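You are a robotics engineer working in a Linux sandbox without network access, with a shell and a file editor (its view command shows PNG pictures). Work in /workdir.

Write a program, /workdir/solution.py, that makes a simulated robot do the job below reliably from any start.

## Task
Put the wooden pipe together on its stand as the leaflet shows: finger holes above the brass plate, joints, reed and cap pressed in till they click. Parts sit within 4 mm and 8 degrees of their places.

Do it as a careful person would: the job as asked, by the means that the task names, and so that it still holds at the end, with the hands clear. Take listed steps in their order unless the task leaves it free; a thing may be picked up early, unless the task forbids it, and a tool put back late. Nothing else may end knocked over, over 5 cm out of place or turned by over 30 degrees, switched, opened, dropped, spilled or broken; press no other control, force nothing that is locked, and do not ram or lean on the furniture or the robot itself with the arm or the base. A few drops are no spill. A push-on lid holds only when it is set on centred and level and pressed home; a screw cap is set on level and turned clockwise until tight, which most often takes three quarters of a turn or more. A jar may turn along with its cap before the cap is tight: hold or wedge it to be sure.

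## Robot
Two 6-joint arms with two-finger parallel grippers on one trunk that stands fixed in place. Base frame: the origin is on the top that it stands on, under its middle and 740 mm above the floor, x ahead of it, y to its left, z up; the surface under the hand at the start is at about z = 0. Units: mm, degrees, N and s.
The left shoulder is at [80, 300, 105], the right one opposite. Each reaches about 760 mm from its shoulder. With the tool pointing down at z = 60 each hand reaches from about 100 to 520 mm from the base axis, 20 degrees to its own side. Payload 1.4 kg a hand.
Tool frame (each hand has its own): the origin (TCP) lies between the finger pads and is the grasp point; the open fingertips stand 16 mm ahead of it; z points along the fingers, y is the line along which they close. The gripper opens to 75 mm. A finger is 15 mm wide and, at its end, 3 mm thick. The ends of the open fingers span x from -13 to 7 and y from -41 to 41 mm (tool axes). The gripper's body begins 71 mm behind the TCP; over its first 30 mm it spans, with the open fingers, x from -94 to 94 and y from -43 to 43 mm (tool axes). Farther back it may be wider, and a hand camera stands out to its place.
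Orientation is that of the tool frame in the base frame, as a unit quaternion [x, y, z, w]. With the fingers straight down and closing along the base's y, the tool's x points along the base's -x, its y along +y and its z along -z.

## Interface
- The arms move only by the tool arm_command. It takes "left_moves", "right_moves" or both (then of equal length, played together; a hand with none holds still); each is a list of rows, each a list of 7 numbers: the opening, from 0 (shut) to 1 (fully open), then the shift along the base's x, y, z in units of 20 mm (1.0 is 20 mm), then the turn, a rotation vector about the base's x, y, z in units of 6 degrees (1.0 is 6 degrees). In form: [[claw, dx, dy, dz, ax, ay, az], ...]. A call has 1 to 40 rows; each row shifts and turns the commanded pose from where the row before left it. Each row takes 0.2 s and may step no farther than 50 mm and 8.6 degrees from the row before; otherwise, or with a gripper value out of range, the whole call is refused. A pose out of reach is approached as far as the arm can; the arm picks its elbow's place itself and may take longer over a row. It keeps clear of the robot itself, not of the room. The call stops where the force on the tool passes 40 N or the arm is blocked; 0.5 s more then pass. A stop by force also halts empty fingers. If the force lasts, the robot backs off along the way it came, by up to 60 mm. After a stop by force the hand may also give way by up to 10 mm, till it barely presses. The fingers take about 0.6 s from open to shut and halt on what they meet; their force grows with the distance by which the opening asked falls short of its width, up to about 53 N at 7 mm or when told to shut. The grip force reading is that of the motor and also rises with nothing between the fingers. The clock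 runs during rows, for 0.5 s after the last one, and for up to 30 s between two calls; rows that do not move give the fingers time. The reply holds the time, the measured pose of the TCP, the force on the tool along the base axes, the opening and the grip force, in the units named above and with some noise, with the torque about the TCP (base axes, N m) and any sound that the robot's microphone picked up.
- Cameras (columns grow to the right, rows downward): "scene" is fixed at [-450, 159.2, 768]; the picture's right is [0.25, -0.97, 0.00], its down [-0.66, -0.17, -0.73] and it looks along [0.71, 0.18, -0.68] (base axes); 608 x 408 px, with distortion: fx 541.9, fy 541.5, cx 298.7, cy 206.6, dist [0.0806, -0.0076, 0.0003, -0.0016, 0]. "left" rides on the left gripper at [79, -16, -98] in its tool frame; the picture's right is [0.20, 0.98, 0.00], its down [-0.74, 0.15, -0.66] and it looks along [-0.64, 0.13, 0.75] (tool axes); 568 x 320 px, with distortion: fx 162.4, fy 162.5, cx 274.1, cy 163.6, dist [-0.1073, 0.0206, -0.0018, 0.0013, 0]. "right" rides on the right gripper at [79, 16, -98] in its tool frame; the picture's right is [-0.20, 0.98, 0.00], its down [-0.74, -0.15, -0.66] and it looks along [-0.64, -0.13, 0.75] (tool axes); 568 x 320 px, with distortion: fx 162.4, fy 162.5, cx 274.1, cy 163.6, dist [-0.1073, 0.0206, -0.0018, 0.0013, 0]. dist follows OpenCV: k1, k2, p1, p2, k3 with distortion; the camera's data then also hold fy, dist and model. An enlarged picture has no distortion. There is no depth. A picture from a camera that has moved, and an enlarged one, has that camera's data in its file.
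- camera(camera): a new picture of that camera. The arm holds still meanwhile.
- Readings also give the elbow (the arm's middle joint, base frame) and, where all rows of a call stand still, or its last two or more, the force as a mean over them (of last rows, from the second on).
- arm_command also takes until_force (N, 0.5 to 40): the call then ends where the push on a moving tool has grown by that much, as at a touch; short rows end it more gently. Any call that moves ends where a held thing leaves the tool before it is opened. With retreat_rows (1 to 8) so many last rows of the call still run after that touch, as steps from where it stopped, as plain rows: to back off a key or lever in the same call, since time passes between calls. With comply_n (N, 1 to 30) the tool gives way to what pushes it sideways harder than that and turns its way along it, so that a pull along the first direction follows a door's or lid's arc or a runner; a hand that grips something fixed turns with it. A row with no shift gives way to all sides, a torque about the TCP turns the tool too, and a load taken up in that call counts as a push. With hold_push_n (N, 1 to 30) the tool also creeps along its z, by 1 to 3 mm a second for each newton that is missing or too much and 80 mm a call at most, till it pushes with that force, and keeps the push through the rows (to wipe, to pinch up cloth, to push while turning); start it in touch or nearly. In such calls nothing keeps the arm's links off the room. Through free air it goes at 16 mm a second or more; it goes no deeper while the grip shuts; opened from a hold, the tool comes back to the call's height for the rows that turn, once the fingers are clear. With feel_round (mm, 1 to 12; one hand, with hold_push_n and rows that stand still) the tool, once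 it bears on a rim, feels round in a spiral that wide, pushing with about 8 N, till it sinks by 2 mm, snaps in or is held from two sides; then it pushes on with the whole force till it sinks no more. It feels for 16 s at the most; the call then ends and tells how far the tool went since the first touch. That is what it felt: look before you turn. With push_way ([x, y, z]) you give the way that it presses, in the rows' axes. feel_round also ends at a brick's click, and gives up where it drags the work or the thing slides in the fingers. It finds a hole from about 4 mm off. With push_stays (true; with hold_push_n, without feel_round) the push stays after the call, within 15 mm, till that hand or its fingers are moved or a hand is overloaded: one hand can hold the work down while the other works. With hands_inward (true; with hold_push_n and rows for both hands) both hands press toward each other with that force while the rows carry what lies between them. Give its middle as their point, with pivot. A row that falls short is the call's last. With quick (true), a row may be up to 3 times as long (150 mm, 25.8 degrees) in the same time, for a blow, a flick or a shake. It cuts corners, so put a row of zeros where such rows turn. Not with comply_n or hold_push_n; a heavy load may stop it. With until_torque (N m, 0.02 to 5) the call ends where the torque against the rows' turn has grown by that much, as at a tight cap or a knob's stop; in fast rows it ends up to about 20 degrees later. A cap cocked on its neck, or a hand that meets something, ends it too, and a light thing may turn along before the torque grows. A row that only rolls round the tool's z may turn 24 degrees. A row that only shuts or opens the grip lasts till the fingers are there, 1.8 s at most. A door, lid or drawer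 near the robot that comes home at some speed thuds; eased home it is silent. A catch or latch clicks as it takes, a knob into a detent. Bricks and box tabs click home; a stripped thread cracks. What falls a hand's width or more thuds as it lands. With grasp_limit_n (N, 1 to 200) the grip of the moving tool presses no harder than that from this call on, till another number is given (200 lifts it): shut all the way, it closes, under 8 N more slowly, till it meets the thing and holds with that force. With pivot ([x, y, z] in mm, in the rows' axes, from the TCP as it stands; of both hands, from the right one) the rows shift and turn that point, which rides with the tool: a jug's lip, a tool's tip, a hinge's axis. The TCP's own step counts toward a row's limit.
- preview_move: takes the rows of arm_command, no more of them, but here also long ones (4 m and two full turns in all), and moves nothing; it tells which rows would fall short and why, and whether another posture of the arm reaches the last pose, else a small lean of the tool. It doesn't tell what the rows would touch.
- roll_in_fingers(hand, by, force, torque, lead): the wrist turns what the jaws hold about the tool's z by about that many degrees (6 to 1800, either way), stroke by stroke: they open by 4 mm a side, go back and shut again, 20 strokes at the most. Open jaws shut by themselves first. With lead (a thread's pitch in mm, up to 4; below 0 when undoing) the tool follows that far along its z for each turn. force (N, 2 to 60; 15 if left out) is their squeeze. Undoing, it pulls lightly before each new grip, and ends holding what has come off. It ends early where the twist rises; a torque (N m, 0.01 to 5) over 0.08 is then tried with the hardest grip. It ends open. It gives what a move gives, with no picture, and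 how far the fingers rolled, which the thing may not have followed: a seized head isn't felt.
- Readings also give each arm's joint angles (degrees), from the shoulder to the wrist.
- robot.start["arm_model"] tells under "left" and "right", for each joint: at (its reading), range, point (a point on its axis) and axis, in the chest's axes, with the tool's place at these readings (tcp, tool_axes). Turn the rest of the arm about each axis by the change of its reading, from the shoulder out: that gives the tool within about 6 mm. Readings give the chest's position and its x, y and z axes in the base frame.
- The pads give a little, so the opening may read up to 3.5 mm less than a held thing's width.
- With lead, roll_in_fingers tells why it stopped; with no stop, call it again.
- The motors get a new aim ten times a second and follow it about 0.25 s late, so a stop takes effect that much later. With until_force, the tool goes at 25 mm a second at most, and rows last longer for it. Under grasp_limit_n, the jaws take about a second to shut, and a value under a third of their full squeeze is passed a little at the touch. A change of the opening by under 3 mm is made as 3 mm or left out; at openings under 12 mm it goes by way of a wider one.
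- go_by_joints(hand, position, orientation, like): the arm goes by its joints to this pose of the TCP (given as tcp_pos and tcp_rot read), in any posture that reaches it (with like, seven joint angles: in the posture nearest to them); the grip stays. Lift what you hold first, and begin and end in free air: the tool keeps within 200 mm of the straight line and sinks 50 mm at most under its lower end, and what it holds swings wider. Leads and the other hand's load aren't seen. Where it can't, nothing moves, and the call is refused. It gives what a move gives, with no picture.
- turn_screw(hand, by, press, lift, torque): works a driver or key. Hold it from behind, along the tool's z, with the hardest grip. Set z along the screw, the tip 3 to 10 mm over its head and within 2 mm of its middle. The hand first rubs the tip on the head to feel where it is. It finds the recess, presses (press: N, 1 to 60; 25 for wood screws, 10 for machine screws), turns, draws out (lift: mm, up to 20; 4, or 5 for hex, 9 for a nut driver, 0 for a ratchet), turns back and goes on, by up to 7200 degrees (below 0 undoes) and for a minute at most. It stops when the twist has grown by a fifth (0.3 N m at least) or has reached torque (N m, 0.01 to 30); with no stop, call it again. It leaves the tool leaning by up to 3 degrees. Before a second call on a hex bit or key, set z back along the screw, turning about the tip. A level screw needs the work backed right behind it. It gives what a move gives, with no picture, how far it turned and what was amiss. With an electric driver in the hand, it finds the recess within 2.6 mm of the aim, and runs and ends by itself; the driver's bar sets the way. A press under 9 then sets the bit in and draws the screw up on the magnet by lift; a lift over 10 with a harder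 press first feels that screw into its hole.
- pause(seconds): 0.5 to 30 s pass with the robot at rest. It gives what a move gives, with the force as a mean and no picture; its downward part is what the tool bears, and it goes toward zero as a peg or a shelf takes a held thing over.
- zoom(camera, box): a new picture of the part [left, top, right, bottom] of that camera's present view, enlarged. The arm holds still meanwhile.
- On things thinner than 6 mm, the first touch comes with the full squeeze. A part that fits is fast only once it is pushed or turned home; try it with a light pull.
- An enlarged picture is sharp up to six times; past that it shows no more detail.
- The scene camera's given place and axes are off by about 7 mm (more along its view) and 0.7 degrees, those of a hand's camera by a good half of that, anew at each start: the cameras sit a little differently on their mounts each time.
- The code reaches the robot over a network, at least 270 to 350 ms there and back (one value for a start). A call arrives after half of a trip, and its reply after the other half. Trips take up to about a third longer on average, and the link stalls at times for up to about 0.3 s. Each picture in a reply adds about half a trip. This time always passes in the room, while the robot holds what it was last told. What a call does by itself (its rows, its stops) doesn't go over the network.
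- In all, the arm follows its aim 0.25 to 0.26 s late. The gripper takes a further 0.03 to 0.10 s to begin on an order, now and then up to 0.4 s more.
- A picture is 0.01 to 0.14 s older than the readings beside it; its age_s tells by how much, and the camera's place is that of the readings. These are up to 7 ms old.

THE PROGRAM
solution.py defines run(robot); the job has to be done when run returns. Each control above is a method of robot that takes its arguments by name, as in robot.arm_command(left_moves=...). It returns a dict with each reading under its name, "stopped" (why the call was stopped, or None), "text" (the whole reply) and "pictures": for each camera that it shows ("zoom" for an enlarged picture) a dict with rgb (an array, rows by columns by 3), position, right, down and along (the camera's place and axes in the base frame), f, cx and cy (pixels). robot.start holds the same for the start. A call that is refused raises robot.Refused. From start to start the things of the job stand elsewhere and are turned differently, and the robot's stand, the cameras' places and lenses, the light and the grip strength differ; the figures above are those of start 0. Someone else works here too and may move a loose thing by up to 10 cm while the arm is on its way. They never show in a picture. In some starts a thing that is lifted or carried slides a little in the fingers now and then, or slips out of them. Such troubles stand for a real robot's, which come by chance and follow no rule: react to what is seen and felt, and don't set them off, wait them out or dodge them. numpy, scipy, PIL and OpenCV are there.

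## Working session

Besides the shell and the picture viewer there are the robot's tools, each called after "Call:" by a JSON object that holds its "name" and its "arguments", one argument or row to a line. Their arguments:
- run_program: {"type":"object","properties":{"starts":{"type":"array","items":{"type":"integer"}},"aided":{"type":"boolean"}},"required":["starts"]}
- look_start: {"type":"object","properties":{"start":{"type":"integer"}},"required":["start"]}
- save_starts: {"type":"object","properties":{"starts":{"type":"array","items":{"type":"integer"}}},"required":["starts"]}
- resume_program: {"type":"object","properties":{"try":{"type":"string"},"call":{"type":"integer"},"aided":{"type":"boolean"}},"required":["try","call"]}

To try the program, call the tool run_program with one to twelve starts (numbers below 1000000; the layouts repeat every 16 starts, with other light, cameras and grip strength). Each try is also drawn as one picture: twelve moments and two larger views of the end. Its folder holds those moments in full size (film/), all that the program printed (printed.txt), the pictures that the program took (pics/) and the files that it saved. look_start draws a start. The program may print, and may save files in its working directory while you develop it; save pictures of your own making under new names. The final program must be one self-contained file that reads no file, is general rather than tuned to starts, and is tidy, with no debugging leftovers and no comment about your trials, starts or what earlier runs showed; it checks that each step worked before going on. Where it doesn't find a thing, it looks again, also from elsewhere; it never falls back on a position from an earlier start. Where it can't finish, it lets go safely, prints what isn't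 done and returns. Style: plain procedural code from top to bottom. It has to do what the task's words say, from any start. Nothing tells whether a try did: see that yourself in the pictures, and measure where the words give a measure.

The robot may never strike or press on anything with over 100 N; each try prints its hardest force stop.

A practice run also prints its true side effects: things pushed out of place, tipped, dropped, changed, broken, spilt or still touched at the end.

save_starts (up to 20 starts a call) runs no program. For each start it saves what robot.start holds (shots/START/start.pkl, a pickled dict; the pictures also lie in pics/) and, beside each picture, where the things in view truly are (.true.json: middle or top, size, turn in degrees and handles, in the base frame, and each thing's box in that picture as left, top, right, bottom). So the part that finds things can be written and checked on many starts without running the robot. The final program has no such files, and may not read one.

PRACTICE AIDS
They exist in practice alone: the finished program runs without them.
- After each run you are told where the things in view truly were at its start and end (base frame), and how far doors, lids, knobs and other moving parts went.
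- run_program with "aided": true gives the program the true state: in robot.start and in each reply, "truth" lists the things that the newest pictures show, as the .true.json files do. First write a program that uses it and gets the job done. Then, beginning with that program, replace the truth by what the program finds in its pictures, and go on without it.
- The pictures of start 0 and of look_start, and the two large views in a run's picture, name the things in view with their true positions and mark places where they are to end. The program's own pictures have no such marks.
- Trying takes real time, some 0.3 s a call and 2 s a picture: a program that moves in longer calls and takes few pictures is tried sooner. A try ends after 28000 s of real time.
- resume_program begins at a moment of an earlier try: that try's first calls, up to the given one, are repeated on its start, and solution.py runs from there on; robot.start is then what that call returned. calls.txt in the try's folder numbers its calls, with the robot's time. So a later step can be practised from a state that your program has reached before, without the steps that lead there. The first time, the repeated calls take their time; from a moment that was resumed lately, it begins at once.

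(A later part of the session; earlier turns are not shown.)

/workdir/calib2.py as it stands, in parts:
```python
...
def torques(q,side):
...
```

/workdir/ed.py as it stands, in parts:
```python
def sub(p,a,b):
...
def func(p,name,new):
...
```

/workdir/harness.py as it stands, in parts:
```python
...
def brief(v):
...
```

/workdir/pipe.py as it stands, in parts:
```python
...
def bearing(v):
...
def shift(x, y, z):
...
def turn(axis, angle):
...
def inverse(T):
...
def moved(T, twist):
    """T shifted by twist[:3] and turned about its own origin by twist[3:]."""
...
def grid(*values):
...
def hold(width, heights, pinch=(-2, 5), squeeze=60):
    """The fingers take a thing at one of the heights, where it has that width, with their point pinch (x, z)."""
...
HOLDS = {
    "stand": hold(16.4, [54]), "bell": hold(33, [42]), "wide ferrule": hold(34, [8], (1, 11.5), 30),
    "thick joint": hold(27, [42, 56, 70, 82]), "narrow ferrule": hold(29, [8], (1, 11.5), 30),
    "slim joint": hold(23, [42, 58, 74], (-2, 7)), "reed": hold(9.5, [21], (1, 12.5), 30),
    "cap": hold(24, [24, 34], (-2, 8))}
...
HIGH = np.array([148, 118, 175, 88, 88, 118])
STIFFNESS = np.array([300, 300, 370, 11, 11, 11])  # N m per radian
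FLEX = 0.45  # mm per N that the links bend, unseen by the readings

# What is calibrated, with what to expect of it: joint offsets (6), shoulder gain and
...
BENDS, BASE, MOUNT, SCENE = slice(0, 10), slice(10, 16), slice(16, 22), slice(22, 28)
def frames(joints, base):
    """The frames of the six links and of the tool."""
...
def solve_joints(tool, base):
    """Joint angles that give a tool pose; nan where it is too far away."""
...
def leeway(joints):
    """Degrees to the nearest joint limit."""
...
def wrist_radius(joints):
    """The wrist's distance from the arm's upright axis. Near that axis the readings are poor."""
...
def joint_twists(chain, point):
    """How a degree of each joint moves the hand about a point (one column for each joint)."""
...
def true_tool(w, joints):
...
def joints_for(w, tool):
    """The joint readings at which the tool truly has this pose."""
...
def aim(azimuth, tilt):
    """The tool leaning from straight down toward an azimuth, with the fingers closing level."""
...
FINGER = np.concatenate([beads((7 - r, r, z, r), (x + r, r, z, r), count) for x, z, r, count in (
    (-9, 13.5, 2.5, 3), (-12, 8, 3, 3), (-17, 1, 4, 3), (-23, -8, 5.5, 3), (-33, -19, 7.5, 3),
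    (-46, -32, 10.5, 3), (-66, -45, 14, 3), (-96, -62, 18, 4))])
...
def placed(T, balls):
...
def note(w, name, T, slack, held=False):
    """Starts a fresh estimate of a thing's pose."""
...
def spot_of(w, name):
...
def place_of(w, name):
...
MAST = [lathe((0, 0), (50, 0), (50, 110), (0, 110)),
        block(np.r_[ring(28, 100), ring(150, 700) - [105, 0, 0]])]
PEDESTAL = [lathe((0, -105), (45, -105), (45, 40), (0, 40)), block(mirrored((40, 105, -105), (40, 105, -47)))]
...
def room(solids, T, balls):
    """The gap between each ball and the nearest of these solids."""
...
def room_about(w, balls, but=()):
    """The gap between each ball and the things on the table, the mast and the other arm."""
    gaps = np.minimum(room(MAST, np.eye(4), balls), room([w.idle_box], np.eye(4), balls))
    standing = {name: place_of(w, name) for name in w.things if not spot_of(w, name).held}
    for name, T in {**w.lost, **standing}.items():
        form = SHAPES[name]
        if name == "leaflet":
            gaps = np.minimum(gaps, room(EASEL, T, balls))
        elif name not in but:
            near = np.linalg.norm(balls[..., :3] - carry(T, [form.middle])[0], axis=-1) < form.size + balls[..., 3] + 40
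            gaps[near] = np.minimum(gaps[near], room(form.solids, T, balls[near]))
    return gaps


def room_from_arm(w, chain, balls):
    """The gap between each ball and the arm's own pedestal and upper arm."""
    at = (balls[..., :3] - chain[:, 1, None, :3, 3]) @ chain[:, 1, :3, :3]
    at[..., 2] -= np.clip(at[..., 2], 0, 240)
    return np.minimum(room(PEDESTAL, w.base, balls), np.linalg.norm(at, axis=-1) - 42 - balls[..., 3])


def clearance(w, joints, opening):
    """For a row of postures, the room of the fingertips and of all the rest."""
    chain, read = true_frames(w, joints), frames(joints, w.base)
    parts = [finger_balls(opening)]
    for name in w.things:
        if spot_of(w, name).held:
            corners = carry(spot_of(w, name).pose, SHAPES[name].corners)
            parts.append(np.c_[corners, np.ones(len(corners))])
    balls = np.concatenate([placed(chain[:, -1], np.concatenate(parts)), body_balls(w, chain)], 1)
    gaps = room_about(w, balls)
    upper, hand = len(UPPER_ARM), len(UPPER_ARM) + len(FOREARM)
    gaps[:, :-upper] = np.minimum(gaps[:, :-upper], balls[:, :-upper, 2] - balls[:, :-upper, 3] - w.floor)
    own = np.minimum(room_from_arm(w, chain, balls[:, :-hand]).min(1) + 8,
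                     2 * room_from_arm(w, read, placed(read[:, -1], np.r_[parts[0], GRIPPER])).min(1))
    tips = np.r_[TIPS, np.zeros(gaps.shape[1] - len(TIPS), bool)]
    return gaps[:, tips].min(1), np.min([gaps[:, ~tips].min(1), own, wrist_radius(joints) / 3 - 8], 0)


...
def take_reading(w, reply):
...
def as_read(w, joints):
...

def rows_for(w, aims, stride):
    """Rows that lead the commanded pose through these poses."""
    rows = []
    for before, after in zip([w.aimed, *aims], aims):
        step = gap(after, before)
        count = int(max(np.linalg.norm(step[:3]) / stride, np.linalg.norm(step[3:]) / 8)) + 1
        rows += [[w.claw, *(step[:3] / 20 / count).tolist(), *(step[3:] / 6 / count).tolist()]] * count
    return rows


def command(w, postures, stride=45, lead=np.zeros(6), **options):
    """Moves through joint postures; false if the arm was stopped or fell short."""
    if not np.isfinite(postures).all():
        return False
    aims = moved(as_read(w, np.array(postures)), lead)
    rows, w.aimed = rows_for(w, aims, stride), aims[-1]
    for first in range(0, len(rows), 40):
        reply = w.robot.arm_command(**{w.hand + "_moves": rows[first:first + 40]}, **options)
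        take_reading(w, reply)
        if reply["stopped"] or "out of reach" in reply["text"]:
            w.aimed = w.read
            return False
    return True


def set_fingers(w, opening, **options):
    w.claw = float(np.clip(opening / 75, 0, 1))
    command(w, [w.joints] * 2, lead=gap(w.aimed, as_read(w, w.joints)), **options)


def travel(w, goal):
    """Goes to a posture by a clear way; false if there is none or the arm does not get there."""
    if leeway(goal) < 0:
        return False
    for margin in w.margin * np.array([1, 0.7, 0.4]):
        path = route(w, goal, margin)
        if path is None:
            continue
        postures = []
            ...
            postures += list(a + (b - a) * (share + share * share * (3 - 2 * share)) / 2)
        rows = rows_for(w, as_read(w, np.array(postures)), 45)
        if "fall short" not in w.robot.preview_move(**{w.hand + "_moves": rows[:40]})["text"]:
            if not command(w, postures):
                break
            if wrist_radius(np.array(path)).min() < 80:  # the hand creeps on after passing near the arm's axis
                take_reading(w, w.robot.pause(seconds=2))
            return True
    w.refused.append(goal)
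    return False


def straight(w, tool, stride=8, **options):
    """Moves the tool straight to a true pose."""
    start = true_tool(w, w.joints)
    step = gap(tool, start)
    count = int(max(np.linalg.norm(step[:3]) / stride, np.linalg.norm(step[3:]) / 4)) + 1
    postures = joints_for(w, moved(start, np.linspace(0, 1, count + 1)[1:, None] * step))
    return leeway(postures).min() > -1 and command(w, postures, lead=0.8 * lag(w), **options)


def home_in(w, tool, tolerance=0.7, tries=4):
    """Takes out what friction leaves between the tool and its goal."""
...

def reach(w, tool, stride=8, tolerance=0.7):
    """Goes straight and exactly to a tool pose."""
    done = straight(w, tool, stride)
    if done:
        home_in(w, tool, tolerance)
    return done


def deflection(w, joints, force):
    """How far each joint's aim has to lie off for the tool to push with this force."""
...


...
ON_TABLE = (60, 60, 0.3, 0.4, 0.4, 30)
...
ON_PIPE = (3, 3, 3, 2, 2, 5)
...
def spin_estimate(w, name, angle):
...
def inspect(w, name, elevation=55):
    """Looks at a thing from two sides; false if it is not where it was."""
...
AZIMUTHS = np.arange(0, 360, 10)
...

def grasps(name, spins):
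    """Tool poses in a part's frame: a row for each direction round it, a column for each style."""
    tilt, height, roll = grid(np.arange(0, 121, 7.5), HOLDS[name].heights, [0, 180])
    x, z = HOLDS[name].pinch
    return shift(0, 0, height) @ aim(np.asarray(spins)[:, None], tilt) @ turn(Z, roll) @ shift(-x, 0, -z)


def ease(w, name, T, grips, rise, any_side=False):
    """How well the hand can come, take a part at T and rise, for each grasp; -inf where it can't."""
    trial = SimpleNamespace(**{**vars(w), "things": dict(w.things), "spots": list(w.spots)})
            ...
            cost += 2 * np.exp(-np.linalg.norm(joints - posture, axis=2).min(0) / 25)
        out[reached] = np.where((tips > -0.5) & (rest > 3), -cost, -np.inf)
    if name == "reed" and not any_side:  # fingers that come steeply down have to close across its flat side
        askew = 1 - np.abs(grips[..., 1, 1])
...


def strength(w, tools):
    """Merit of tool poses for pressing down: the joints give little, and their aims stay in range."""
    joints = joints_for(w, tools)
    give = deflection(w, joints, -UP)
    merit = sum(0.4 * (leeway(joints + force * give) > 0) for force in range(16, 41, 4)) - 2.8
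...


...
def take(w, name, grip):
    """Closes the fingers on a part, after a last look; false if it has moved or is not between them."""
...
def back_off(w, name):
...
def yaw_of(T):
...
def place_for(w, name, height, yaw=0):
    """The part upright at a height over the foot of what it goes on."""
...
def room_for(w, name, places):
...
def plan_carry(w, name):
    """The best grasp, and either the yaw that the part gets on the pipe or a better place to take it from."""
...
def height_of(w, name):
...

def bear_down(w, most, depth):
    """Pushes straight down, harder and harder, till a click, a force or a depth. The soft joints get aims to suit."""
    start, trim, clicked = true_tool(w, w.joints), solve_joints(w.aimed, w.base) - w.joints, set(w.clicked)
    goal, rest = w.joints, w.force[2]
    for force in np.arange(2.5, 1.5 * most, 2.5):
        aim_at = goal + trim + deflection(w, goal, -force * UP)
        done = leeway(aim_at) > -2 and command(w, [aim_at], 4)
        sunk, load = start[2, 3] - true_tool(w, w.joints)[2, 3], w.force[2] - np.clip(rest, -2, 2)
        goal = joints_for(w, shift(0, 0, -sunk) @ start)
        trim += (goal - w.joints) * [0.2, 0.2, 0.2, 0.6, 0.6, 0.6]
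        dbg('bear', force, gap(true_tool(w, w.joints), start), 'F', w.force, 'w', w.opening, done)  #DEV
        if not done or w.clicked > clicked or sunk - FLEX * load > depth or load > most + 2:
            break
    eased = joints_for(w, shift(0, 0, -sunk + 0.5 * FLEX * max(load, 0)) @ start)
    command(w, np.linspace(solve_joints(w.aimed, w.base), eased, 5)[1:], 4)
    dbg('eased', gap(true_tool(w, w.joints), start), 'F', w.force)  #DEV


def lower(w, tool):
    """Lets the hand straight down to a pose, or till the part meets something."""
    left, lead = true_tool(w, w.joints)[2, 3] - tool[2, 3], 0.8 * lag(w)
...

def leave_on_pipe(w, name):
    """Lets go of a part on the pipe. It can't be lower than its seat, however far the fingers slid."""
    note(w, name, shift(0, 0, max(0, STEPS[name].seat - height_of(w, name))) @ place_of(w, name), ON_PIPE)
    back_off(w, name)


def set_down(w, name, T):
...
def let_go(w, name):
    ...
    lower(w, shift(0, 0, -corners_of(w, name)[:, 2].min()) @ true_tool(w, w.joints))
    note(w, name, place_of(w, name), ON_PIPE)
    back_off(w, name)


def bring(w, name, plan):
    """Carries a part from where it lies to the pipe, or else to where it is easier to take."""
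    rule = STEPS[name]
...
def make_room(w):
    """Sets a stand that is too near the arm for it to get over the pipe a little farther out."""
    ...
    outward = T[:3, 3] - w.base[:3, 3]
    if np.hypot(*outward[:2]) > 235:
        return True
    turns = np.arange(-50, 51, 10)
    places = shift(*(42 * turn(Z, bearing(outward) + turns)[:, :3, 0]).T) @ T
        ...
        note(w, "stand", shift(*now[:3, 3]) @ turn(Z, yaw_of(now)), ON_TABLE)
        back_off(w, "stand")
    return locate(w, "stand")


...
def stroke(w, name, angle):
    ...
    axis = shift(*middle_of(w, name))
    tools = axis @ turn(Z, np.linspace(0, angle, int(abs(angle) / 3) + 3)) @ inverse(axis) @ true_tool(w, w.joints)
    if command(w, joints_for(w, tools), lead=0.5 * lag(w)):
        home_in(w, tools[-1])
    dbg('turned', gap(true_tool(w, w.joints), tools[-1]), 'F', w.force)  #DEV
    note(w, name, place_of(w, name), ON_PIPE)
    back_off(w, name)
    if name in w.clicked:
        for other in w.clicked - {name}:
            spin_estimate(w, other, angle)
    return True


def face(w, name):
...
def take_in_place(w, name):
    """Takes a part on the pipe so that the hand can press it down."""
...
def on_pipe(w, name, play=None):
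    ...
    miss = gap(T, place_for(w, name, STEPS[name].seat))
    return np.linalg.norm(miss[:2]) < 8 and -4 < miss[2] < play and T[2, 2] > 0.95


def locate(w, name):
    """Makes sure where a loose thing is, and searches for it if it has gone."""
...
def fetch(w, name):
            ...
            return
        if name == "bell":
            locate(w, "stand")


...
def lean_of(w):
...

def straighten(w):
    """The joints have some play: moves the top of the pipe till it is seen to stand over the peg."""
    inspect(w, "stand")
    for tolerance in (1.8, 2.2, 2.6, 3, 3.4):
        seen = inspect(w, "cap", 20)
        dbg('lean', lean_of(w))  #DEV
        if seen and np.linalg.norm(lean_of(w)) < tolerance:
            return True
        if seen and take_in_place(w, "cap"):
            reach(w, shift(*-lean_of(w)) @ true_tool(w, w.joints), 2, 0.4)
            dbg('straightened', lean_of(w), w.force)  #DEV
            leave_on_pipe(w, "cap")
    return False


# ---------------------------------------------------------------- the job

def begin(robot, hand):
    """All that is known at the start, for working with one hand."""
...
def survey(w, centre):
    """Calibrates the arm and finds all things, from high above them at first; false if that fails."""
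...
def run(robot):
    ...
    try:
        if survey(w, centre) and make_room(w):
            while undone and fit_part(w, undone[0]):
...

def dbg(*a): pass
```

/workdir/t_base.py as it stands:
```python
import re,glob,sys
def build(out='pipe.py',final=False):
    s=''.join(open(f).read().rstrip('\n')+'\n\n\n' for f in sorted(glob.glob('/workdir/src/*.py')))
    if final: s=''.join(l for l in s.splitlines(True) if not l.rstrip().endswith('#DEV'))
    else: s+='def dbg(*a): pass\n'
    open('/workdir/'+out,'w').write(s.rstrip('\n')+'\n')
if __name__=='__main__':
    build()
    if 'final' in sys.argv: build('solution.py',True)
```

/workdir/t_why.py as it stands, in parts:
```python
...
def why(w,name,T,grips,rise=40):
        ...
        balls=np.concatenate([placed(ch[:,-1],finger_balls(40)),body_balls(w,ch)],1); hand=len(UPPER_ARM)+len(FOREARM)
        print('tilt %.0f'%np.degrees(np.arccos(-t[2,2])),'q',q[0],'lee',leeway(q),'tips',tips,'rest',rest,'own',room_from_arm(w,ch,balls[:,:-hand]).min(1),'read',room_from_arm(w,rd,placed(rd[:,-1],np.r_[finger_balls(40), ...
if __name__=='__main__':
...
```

```bash
cd /workdir && cp -r src tmp/src_015 && cat ed.py && python3 - <<'EOF'
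from ed import *
sub('c_','''STIFFNESS = np.array([300, 300, 370, 11, 11, 11])  # N m per radian
FLEX = 0.45  # mm per N that the links bend, unseen by the readings
''','''# Degrees per N m by which a joint trails its aim, and by which it bends unseen by the readings.
GIVE = np.array([0.19, 0.19, 0.155, 5.2, 5.2, 5.2])
FLEX = np.array([0.05, 0.05, 0.105, 0.22, 0.5, 0.5])
''')
func('i_','deflection','''def torques(w, joints):
    """N m at each joint for a newton that the tool pushes down."""
    chain = frames(joints, w.base)
    return -np.degrees(joint_twists(chain, chain[..., -1, :3, 3])[..., Z, :]) / 1000
''')
sub('l_','give = deflection(w, joints, -UP)','give = GIVE * torques(w, joints)')
sub('i_','''def rows_for(''','''def strain(w, aimed):
    """How far an aim lies from the tool. Past 1 the robot drops it between two calls."""
    return (np.linalg.norm(gap(aimed, w.read).reshape(2, 3), axis=1) / [100, 25]).max()


def rows_for(''')
func('i_','command','''def command(w, postures, stride=45, lead=np.zeros(6), **options):
    """Moves through joint postures; false if the arm was stopped or fell short."""
    if not np.isfinite(postures).all():
        return False
    aims = moved(as_read(w, np.array(postures)), lead)
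    rows, w.aimed = rows_for(w, aims, stride), aims[-1]
    for first in range(0, len(rows), 40):
        reply = w.robot.arm_command(**{w.hand + "_moves": rows[first:first + 40]}, **options)
        take_reading(w, reply)
        if reply["stopped"] or "out of reach" in reply["text"]:
            break
    else:
        if strain(w, w.aimed) < 0.98:
            return True
    w.aimed = w.read
    return False


def in_reach(w, postures):
    """Whether the robot, which keeps clear of itself, would follow these postures."""
    rows = rows_for(w, as_read(w, np.array(postures)), 45)
    return "fall short" not in w.robot.preview_move(**{w.hand + "_moves": rows[:40]})["text"]
''')
sub('i_','''        rows = rows_for(w, as_read(w, np.array(postures)), 45)
        if "fall short" not in w.robot.preview_move(**{w.hand + "_moves": rows[:40]})["text"]:
            if not command(w, postures):
                break
            if wrist_radius(np.array(path)).min() < 80:  # the hand creeps on after passing near the arm's axis
                take_reading(w, w.robot.pause(seconds=2))
            return True
    w.refused.append(goal)
''','''        if in_reach(w, postures):
            done = command(w, postures)
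            if wrist_radius(np.array(path)).min() < 80:  # the hand creeps on after passing near the arm's axis
                take_reading(w, w.robot.pause(seconds=2))
            if done and strain(w, w.aimed) < 0.3:
                return True
            break
    if strain(w, w.aimed) >= 0.3:
        w.aimed = w.read
    w.refused.append(goal)
''')
func('i_','reach','''def reach(w, tool, stride=8, tolerance=0.7):
    """Goes straight and exactly to a tool pose; false if it does not get there."""
    done = straight(w, tool, stride)
    if done:
        home_in(w, tool, tolerance)
    return done and np.linalg.norm(gap(tool, true_tool(w, w.joints))[:3]) < 5
''')
func('m_','bear_down','''def bear_down(w, most, depth):
    """Pushes straight down, harder and harder, till a click, a force or a depth. The soft joints get aims to suit."""
    start, trim, clicked = true_tool(w, w.joints), solve_joints(w.aimed, w.base) - w.joints, set(w.clicked)
    goal, rest, effort = w.joints, np.clip(w.force[Z], -2, 2), torques(w, w.joints)
    for force in np.arange(2.5, 1.15 * most, 2.5):
        aims = [goal + trim + force * effort * (GIVE + FLEX)]
        if strain(w, as_read(w, aims[0])) > 0.88:  # push and come back in one call
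            aims = 3 * aims + [solve_joints(w.aimed, w.base)]
        done = leeway(aims[0]) > -2 and command(w, aims, 4 if len(aims) == 1 else 6)
        load = w.force[Z] - rest
        bent = w.joints - load * effort * FLEX
        sunk = start[2, 3] - true_tool(w, bent)[2, 3]
        goal = joints_for(w, shift(0, 0, -sunk) @ start)
        trim += (goal - bent) * [0.2, 0.2, 0.2, 0.6, 0.6, 0.6]
        dbg('bear', force, gap(true_tool(w, bent), start), 'F', w.force, 'w', w.opening, done, 'strain', strain(w, w.aimed), len(aims))  #DEV
        if not done or w.clicked > clicked or sunk > depth or load > most + 2:
            break
    command(w, np.linspace(solve_joints(w.aimed, w.base), goal, 5)[1:], 4)
    dbg('eased', gap(true_tool(w, w.joints), start), 'F', w.force)  #DEV
''')
func('m_','leave_on_pipe','''def leave_on_pipe(w, name):
    """Lets go of a part on the pipe. It can't be lower than its seat, however far the fingers slid."""
    height = max(STEPS[name].seat, height_of(w, name))
    note(w, name, place_for(w, name, height, yaw_of(place_of(w, name))), ON_PIPE)
    back_off(w, name)
''')
sub('m_','''    tools = axis @ turn(Z, np.linspace(0, angle, int(abs(angle) / 3) + 3)) @ inverse(axis) @ true_tool(w, w.joints)
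    if command(w, joints_for(w, tools), lead=0.5 * lag(w)):
        home_in(w, tools[-1])
''','''    start = true_tool(w, w.joints)
    tools = axis @ turn(Z, np.linspace(0, angle, int(abs(angle) / 3.5) + 3)) @ inverse(axis) @ start
    while len(tools) > 1 and not in_reach(w, joints_for(w, tools)):
        w.refused.append(joints_for(w, tools[-1]))
        tools = tools[:len(tools) * 2 // 3]
    if command(w, joints_for(w, tools), lead=0.5 * lag(w)):
        home_in(w, tools[-1])
''')
sub('m_','''    note(w, name, place_of(w, name), ON_PIPE)
    back_off(w, name)
    if name in w.clicked:
        for other in w.clicked - {name}:
            spin_estimate(w, other, angle)
    return True''','''    if name in w.clicked:
        for other in w.clicked - {name}:
            spin_estimate(w, other, gap(true_tool(w, w.joints), start)[5])
    note(w, name, place_of(w, name), ON_PIPE)
    back_off(w, name)
    return True''')
sub('m_','np.linalg.norm(miss[:2]) < 8 and','np.linalg.norm(miss[:2]) < 13 and')
sub('m_','''    if np.hypot(*outward[:2]) > 235:
        return True
''','''    if np.hypot(*outward[:2]) > 235:
        return
''')
sub('m_','''        back_off(w, "stand")
    return locate(w, "stand")
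''','''        back_off(w, "stand")
''')
sub('z_','if survey(w, centre) and make_room(w):','if survey(w, centre) and make_room(w):')
EOF
grep -n "FLEX\|deflection\|STIFFNESS" src/*.py
```

```text
def sub(p,a,b):
    import glob
    p=glob.glob('/workdir/src/'+p+'*.py')[0]; s=open(p).read(); assert s.count(a)==1,(p,s.count(a),a); open(p,'w').write(s.replace(a,b))
def func(p,name,new):
    "replace a top-level function"
    import glob,re
    p=glob.glob('/workdir/src/'+p+'*.py')[0]; s=open(p).read().rstrip('\n')+'\n'; m=re.search(r'^def '+name+r'\(.*?(?=^\S|\Z)',s,re.S|re.M); assert m,name
    s=s[:m.start()]+(new.strip('\n')+'\n\n\n' if new.strip() else '')+s[m.end():]; open(p,'w').write(s.rstrip('\n')+'\n')
src/c_arm.py:10:FLEX = np.array([0.05, 0.05, 0.105, 0.22, 0.5, 0.5])
src/m_fit.py:33:        aims = [goal + trim + force * effort * (GIVE + FLEX)]
src/m_fit.py:38:        bent = w.joints - load * effort * FLEX
```

```bash
cd /workdir && python3 - <<'EOF'
from ed import *
func('m_','make_room','''def move_stand(w, distance):
    """Sets the stand about that much farther from the arm."""
    T, turns = place_of(w, "stand"), np.arange(-50, 51, 10)
    places = shift(*(distance * turn(Z, bearing(T[:3, 3] - w.base[:3, 3]) + turns)[:, :3, 0]).T) @ T
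    gaps = room_for(w, "stand", places)
    place = places[np.argmax(np.minimum(gaps, 25) + 60 * np.cos(np.radians(turns)) - 1000 * (gaps < 6))]
    grips = grasps("stand", AZIMUTHS).reshape(-1, 4, 4)
    merit = ease(w, "stand", T, grips, 15) + ease(w, "stand", place, grips, 15) + 2 * strength(w, T @ grips)
    dbg('room', gaps, merit.max(), place)  #DEV
    if gaps.max() >= 6 and np.isfinite(merit.max()) and take(w, "stand", grips[merit.argmax()]):
        held = inverse(spot_of(w, "stand").pose)
        if straight(w, shift(0, 0, 12) @ T @ held, 3):
            reach(w, shift(0, 0, 12) @ place @ held, 4)
        now = place_of(w, "stand")
        now[2, 3] = 0
        lower(w, now @ held)
        note(w, "stand", shift(*now[:3, 3]) @ turn(Z, yaw_of(now)), ON_TABLE)
        back_off(w, "stand")


def make_room(w):
    """Makes sure where the stand is, and that the arm has room to get over the pipe; false if it is not found."""
    for _ in range(3):
        if not locate(w, "stand"):
            return False
        distance = np.linalg.norm((place_of(w, "stand") - w.base)[:2, 3])
        if distance > 235 or "stand" in w.handled:
            break
        move_stand(w, max(42, 220 - distance))
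    return True
''')
sub('m_','''        if name == "bell":
            locate(w, "stand")
''','''        if name == "bell" and not make_room(w):
            return
''')
func('m_','straighten','''def straighten(w):
    """The joints have some play: moves the top of the pipe till it is seen to stand over the peg."""
    inspect(w, "stand")
    beyond = np.zeros(3)  # the pipe springs back part of the way
    for tolerance in (2, 2.2, 2.4, 2.6, 2.8, 3, 3.4, 3.8):
        seen = inspect(w, "cap", 20)
        dbg('lean', lean_of(w), 'beyond', beyond)  #DEV
        if seen and np.linalg.norm(lean_of(w)) < tolerance:
            return True
        if seen and take_in_place(w, "cap"):
            beyond = np.clip(0.7 * beyond + 0.6 * lean_of(w), -5, 5)
            reach(w, shift(*-lean_of(w) - beyond) @ true_tool(w, w.joints), 2, 0.4)
            dbg('straightened', lean_of(w), w.force)  #DEV
            reach(w, shift(*-lean_of(w)) @ true_tool(w, w.joints), 2, 0.4)
            note(w, "cap", place_of(w, "cap"), ON_PIPE)
            back_off(w, "cap")
    return False
''')
# grasps that keep the fingertips over a given height
func('b_','hold','''def hold(width, heights, pinch=(-2, 5), squeeze=60, lowest=0):
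    """The fingers take a thing at one of the heights, where it has that width, with their point pinch (x, z).
    Where their tips would get under the height lowest, they take it a little higher."""
    return SimpleNamespace(width=width, heights=heights, pinch=pinch, squeeze=squeeze, lowest=lowest)
''')
sub('b_','''hold(34, [8], (1, 11.5), 30),''','''hold(34, [8], (1, 11.5), 30, 2.5),''')
sub('b_','''hold(29, [8], (1, 11.5), 30),''','''hold(29, [8], (1, 11.5), 30, 2.5),''')
sub('b_','''hold(9.5, [21], (1, 12.5), 30),''','''hold(9.5, [21], (1, 12.5), 30, 16.5),''')
func('l_','grasps','''def grasps(name, spins):
    """Tool poses in a part's frame: a row for each direction round it, a column for each style."""
    tilt, height, roll = grid(np.arange(0, 121, 7.5), HOLDS[name].heights, [0, 180])
    x, z = HOLDS[name].pinch
    styles = shift(0, 0, height) @ aim(0, tilt) @ turn(Z, roll) @ shift(-x, 0, -z)
    tips = placed(styles, FINGER[FINGER[:, 2] > -12])
    lift = np.clip(HOLDS[name].lowest - (tips[..., 2] - tips[..., 3]).min(1), 0, 4.5)
    return turn(Z, np.asarray(spins)[:, None]) @ shift(0, 0, lift) @ styles
''')
sub('l_','''        out[reached] = np.where((tips > -0.5) & (rest > 3), -cost, -np.inf)
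''','''        least = np.clip(rest[tips > -0.5].max(initial=-99) - 2, -5, 3)  # less room will do where there is no more
        out[reached] = np.where((tips > -0.5) & (rest > least), -cost, -np.inf)
''')
sub('h_','''    gaps = np.minimum(room(MAST, np.eye(4), balls), room([w.idle_box], np.eye(4), balls))
''','''    gaps = room([*MAST, w.idle_box], shift(*w.errors[BASE][:3]), balls)
''')
sub('h_','''def room_from_arm(w, chain, balls):''','''def room_from_arm(chain, balls):''')
sub('h_','''    return np.minimum(room(PEDESTAL, w.base, balls), np.linalg.norm(at, axis=-1) - 42 - balls[..., 3])''','''    return np.minimum(room(PEDESTAL, shift(*chain[0, 0, :3, 3]), balls), np.linalg.norm(at, axis=-1) - 42 - balls[..., 3])''')
sub('h_','room_from_arm(w, chain, balls[:, :-hand])','room_from_arm(chain, balls[:, :-hand])')
sub('h_','room_from_arm(w, read, placed','room_from_arm(read, placed')
EOF
sed -i 's/room_from_arm(w,/room_from_arm(/g' t_why.py; python3 t_base.py; python3 - <<'EOF'
from t_util import *
import pipe
from harness import brief
pipe.dbg=lambda *a: print(' '.join(brief(v) for v in a))
for f,n in (('015_start13/w_468','narrow ferrule'),('015_start12/w_775','cap')):
    w=pickle.load(open('runs/%s.pkl'%f,'rb')); p=plan_carry(w,n); print(p and p.grip[:3,3])
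EOF
OMP_NUM_THREADS=1 python3 t_plan.py
```

```text
plan narrow ferrule -inf pick -inf put -inf spin 0 az 0 tilt 0.00 roll 0 h 8 feasible 0 57
relay -inf None
None
plan cap -4.77 pick -2.58 put -2.19 spin 0.01 az 350 tilt 97.50 roll 0 h 34 feasible 2 158
[-7.7 -0.0 31.0]
0 bell:-3.14/t15/r0 wide:-0.91/t22/r0 thic:-3.96/t90/r0 narr:-1.35/t30/r0 slim:-3.91/t37/r0 a-42 reed:-4.74/t45/r0 cap :-2.46/t90/r0
1 bell:-3.26/t22/r0 wide:-0.78/t30/r0 thic:-1.52/t90/r0 narr:-5.02/t37/r180 slim:-2.73/t45/r0 a-51 reed:-3.47/t45/r0 cap :-2.85/t75/r0
2 bell:-3.06/t52/r0 wide:-0.95/t37/r0 thic:-2.16/t60/r0 narr:-1.06/t30/r0 slim:-2.74/t52/r0 a-78 reed:-3.82/t52/r0 cap :-4.40/t75/r180
3 bell:-3.14/t15/r0 wide:-1.07/t15/r0 thic:-2.26/t67/r0 narr:-inf/t0/r0 relay -3.20 narr:-1.43/t30/r0 slim:-2.61/t52/r0 a50 reed:-4.85/t52/r0 cap :-3.93/t67/r0
4 bell:-3.25/t22/r0 wide:-0.79/t30/r0 thic:-2.53/t67/r180 narr:-1.15/t30/r0 slim:-3.91/t30/r0 a85 reed:-5.22/t45/r0 cap :-2.82/t90/r0
5 bell:-3.12/t15/r0 wide:-1.09/t22/r0 thic:-3.09/t67/r180 narr:-1.48/t30/r0 slim:-2.10/t60/r0 a-31 reed:-4.32/t52/r0 cap :-inf/t0/r0 relay -3.88 cap :-2.88/t67/r0
6 bell:-3.24/t22/r0 wide:-1.31/t15/r0 thic:-1.79/t90/r0 narr:-4.57/t37/r180 slim:-2.33/t60/r0 a52 reed:-2.98/t45/r0 cap :-2.70/t75/r0
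7 bell:-3.09/t15/r0 wide:-0.84/t15/r0 thic:-1.94/t60/r0 narr:-1.00/t30/r0 slim:-2.19/t67/r0 a81 reed:-3.06/t52/r0 cap :-2.52/t90/r0
8 bell:-3.12/t15/r0 wide:-1.04/t15/r0 thic:-2.25/t75/r0 narr:-1.14/t37/r0 slim:-1.60/t60/r0 a-15 reed:-3.63/t52/r0 cap :-inf/t0/r0 relay -3.67 cap :-2.66/t75/r0
9 bell:-3.11/t15/r0 wide:-1.52/t7/r0 thic:-1.99/t67/r0 narr:-1.35/t30/r0 slim:-2.19/t60/r0 a37 reed:-3.76/t52/r0 cap :-inf/t0/r0 relay -4.60 cap :-2.55/t60/r0
10 bell:-3.16/t15/r0 wide:-0.95/t15/r0 thic:-inf/t0/r0 relay -3.40 thic:-1.60/t75/r0 narr:-1.34/t30/r0 slim:-1.83/t52/r0 a-40 reed:-2.82/t52/r0 cap :-2.52/t60/r0
11 bell:-3.11/t15/r0 wide:-0.88/t15/r0 thic:-4.04/t52/r180 narr:-2.17/t22/r0 slim:-1.08/t60/r0 a53 reed:-4.11/t45/r0 cap :-inf/t0/r0 relay -3.70 cap :-2.71/t82/r0
12 bell:-3.20/t52/r0 wide:-0.98/t15/r0 thic:-1.63/t67/r0 narr:-1.25/t30/r0 slim:-1.79/t60/r0 a6 reed:-2.82/t45/r0 cap :-3.95/t97/r0
13 bell:-3.13/t15/r0 wide:-0.96/t15/r0 thic:-3.46/t82/r0 narr:-2.07/t22/r0 slim:-1.37/t60/r0 a19 reed:-4.65/t45/r0 cap :-4.81/t82/r0
14 bell:-3.32/t15/r0 wide:-0.92/t15/r0 thic:-2.17/t75/r0 narr:-4.63/t37/r180 slim:-2.46/t60/r0 a-55 reed:-3.22/t52/r0 cap :-2.75/t90/r0
15 bell:-3.09/t15/r0 wide:-0.94/t15/r0 thic:-inf/t0/r0 relay -3.35 thic:-1.62/t67/r0 narr:-3.20/t30/r180 slim:-1.65/t60/r0 a-3 reed:-2.73/t45/r0 cap :-2.41/t82/r0
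26.143086671829224
```

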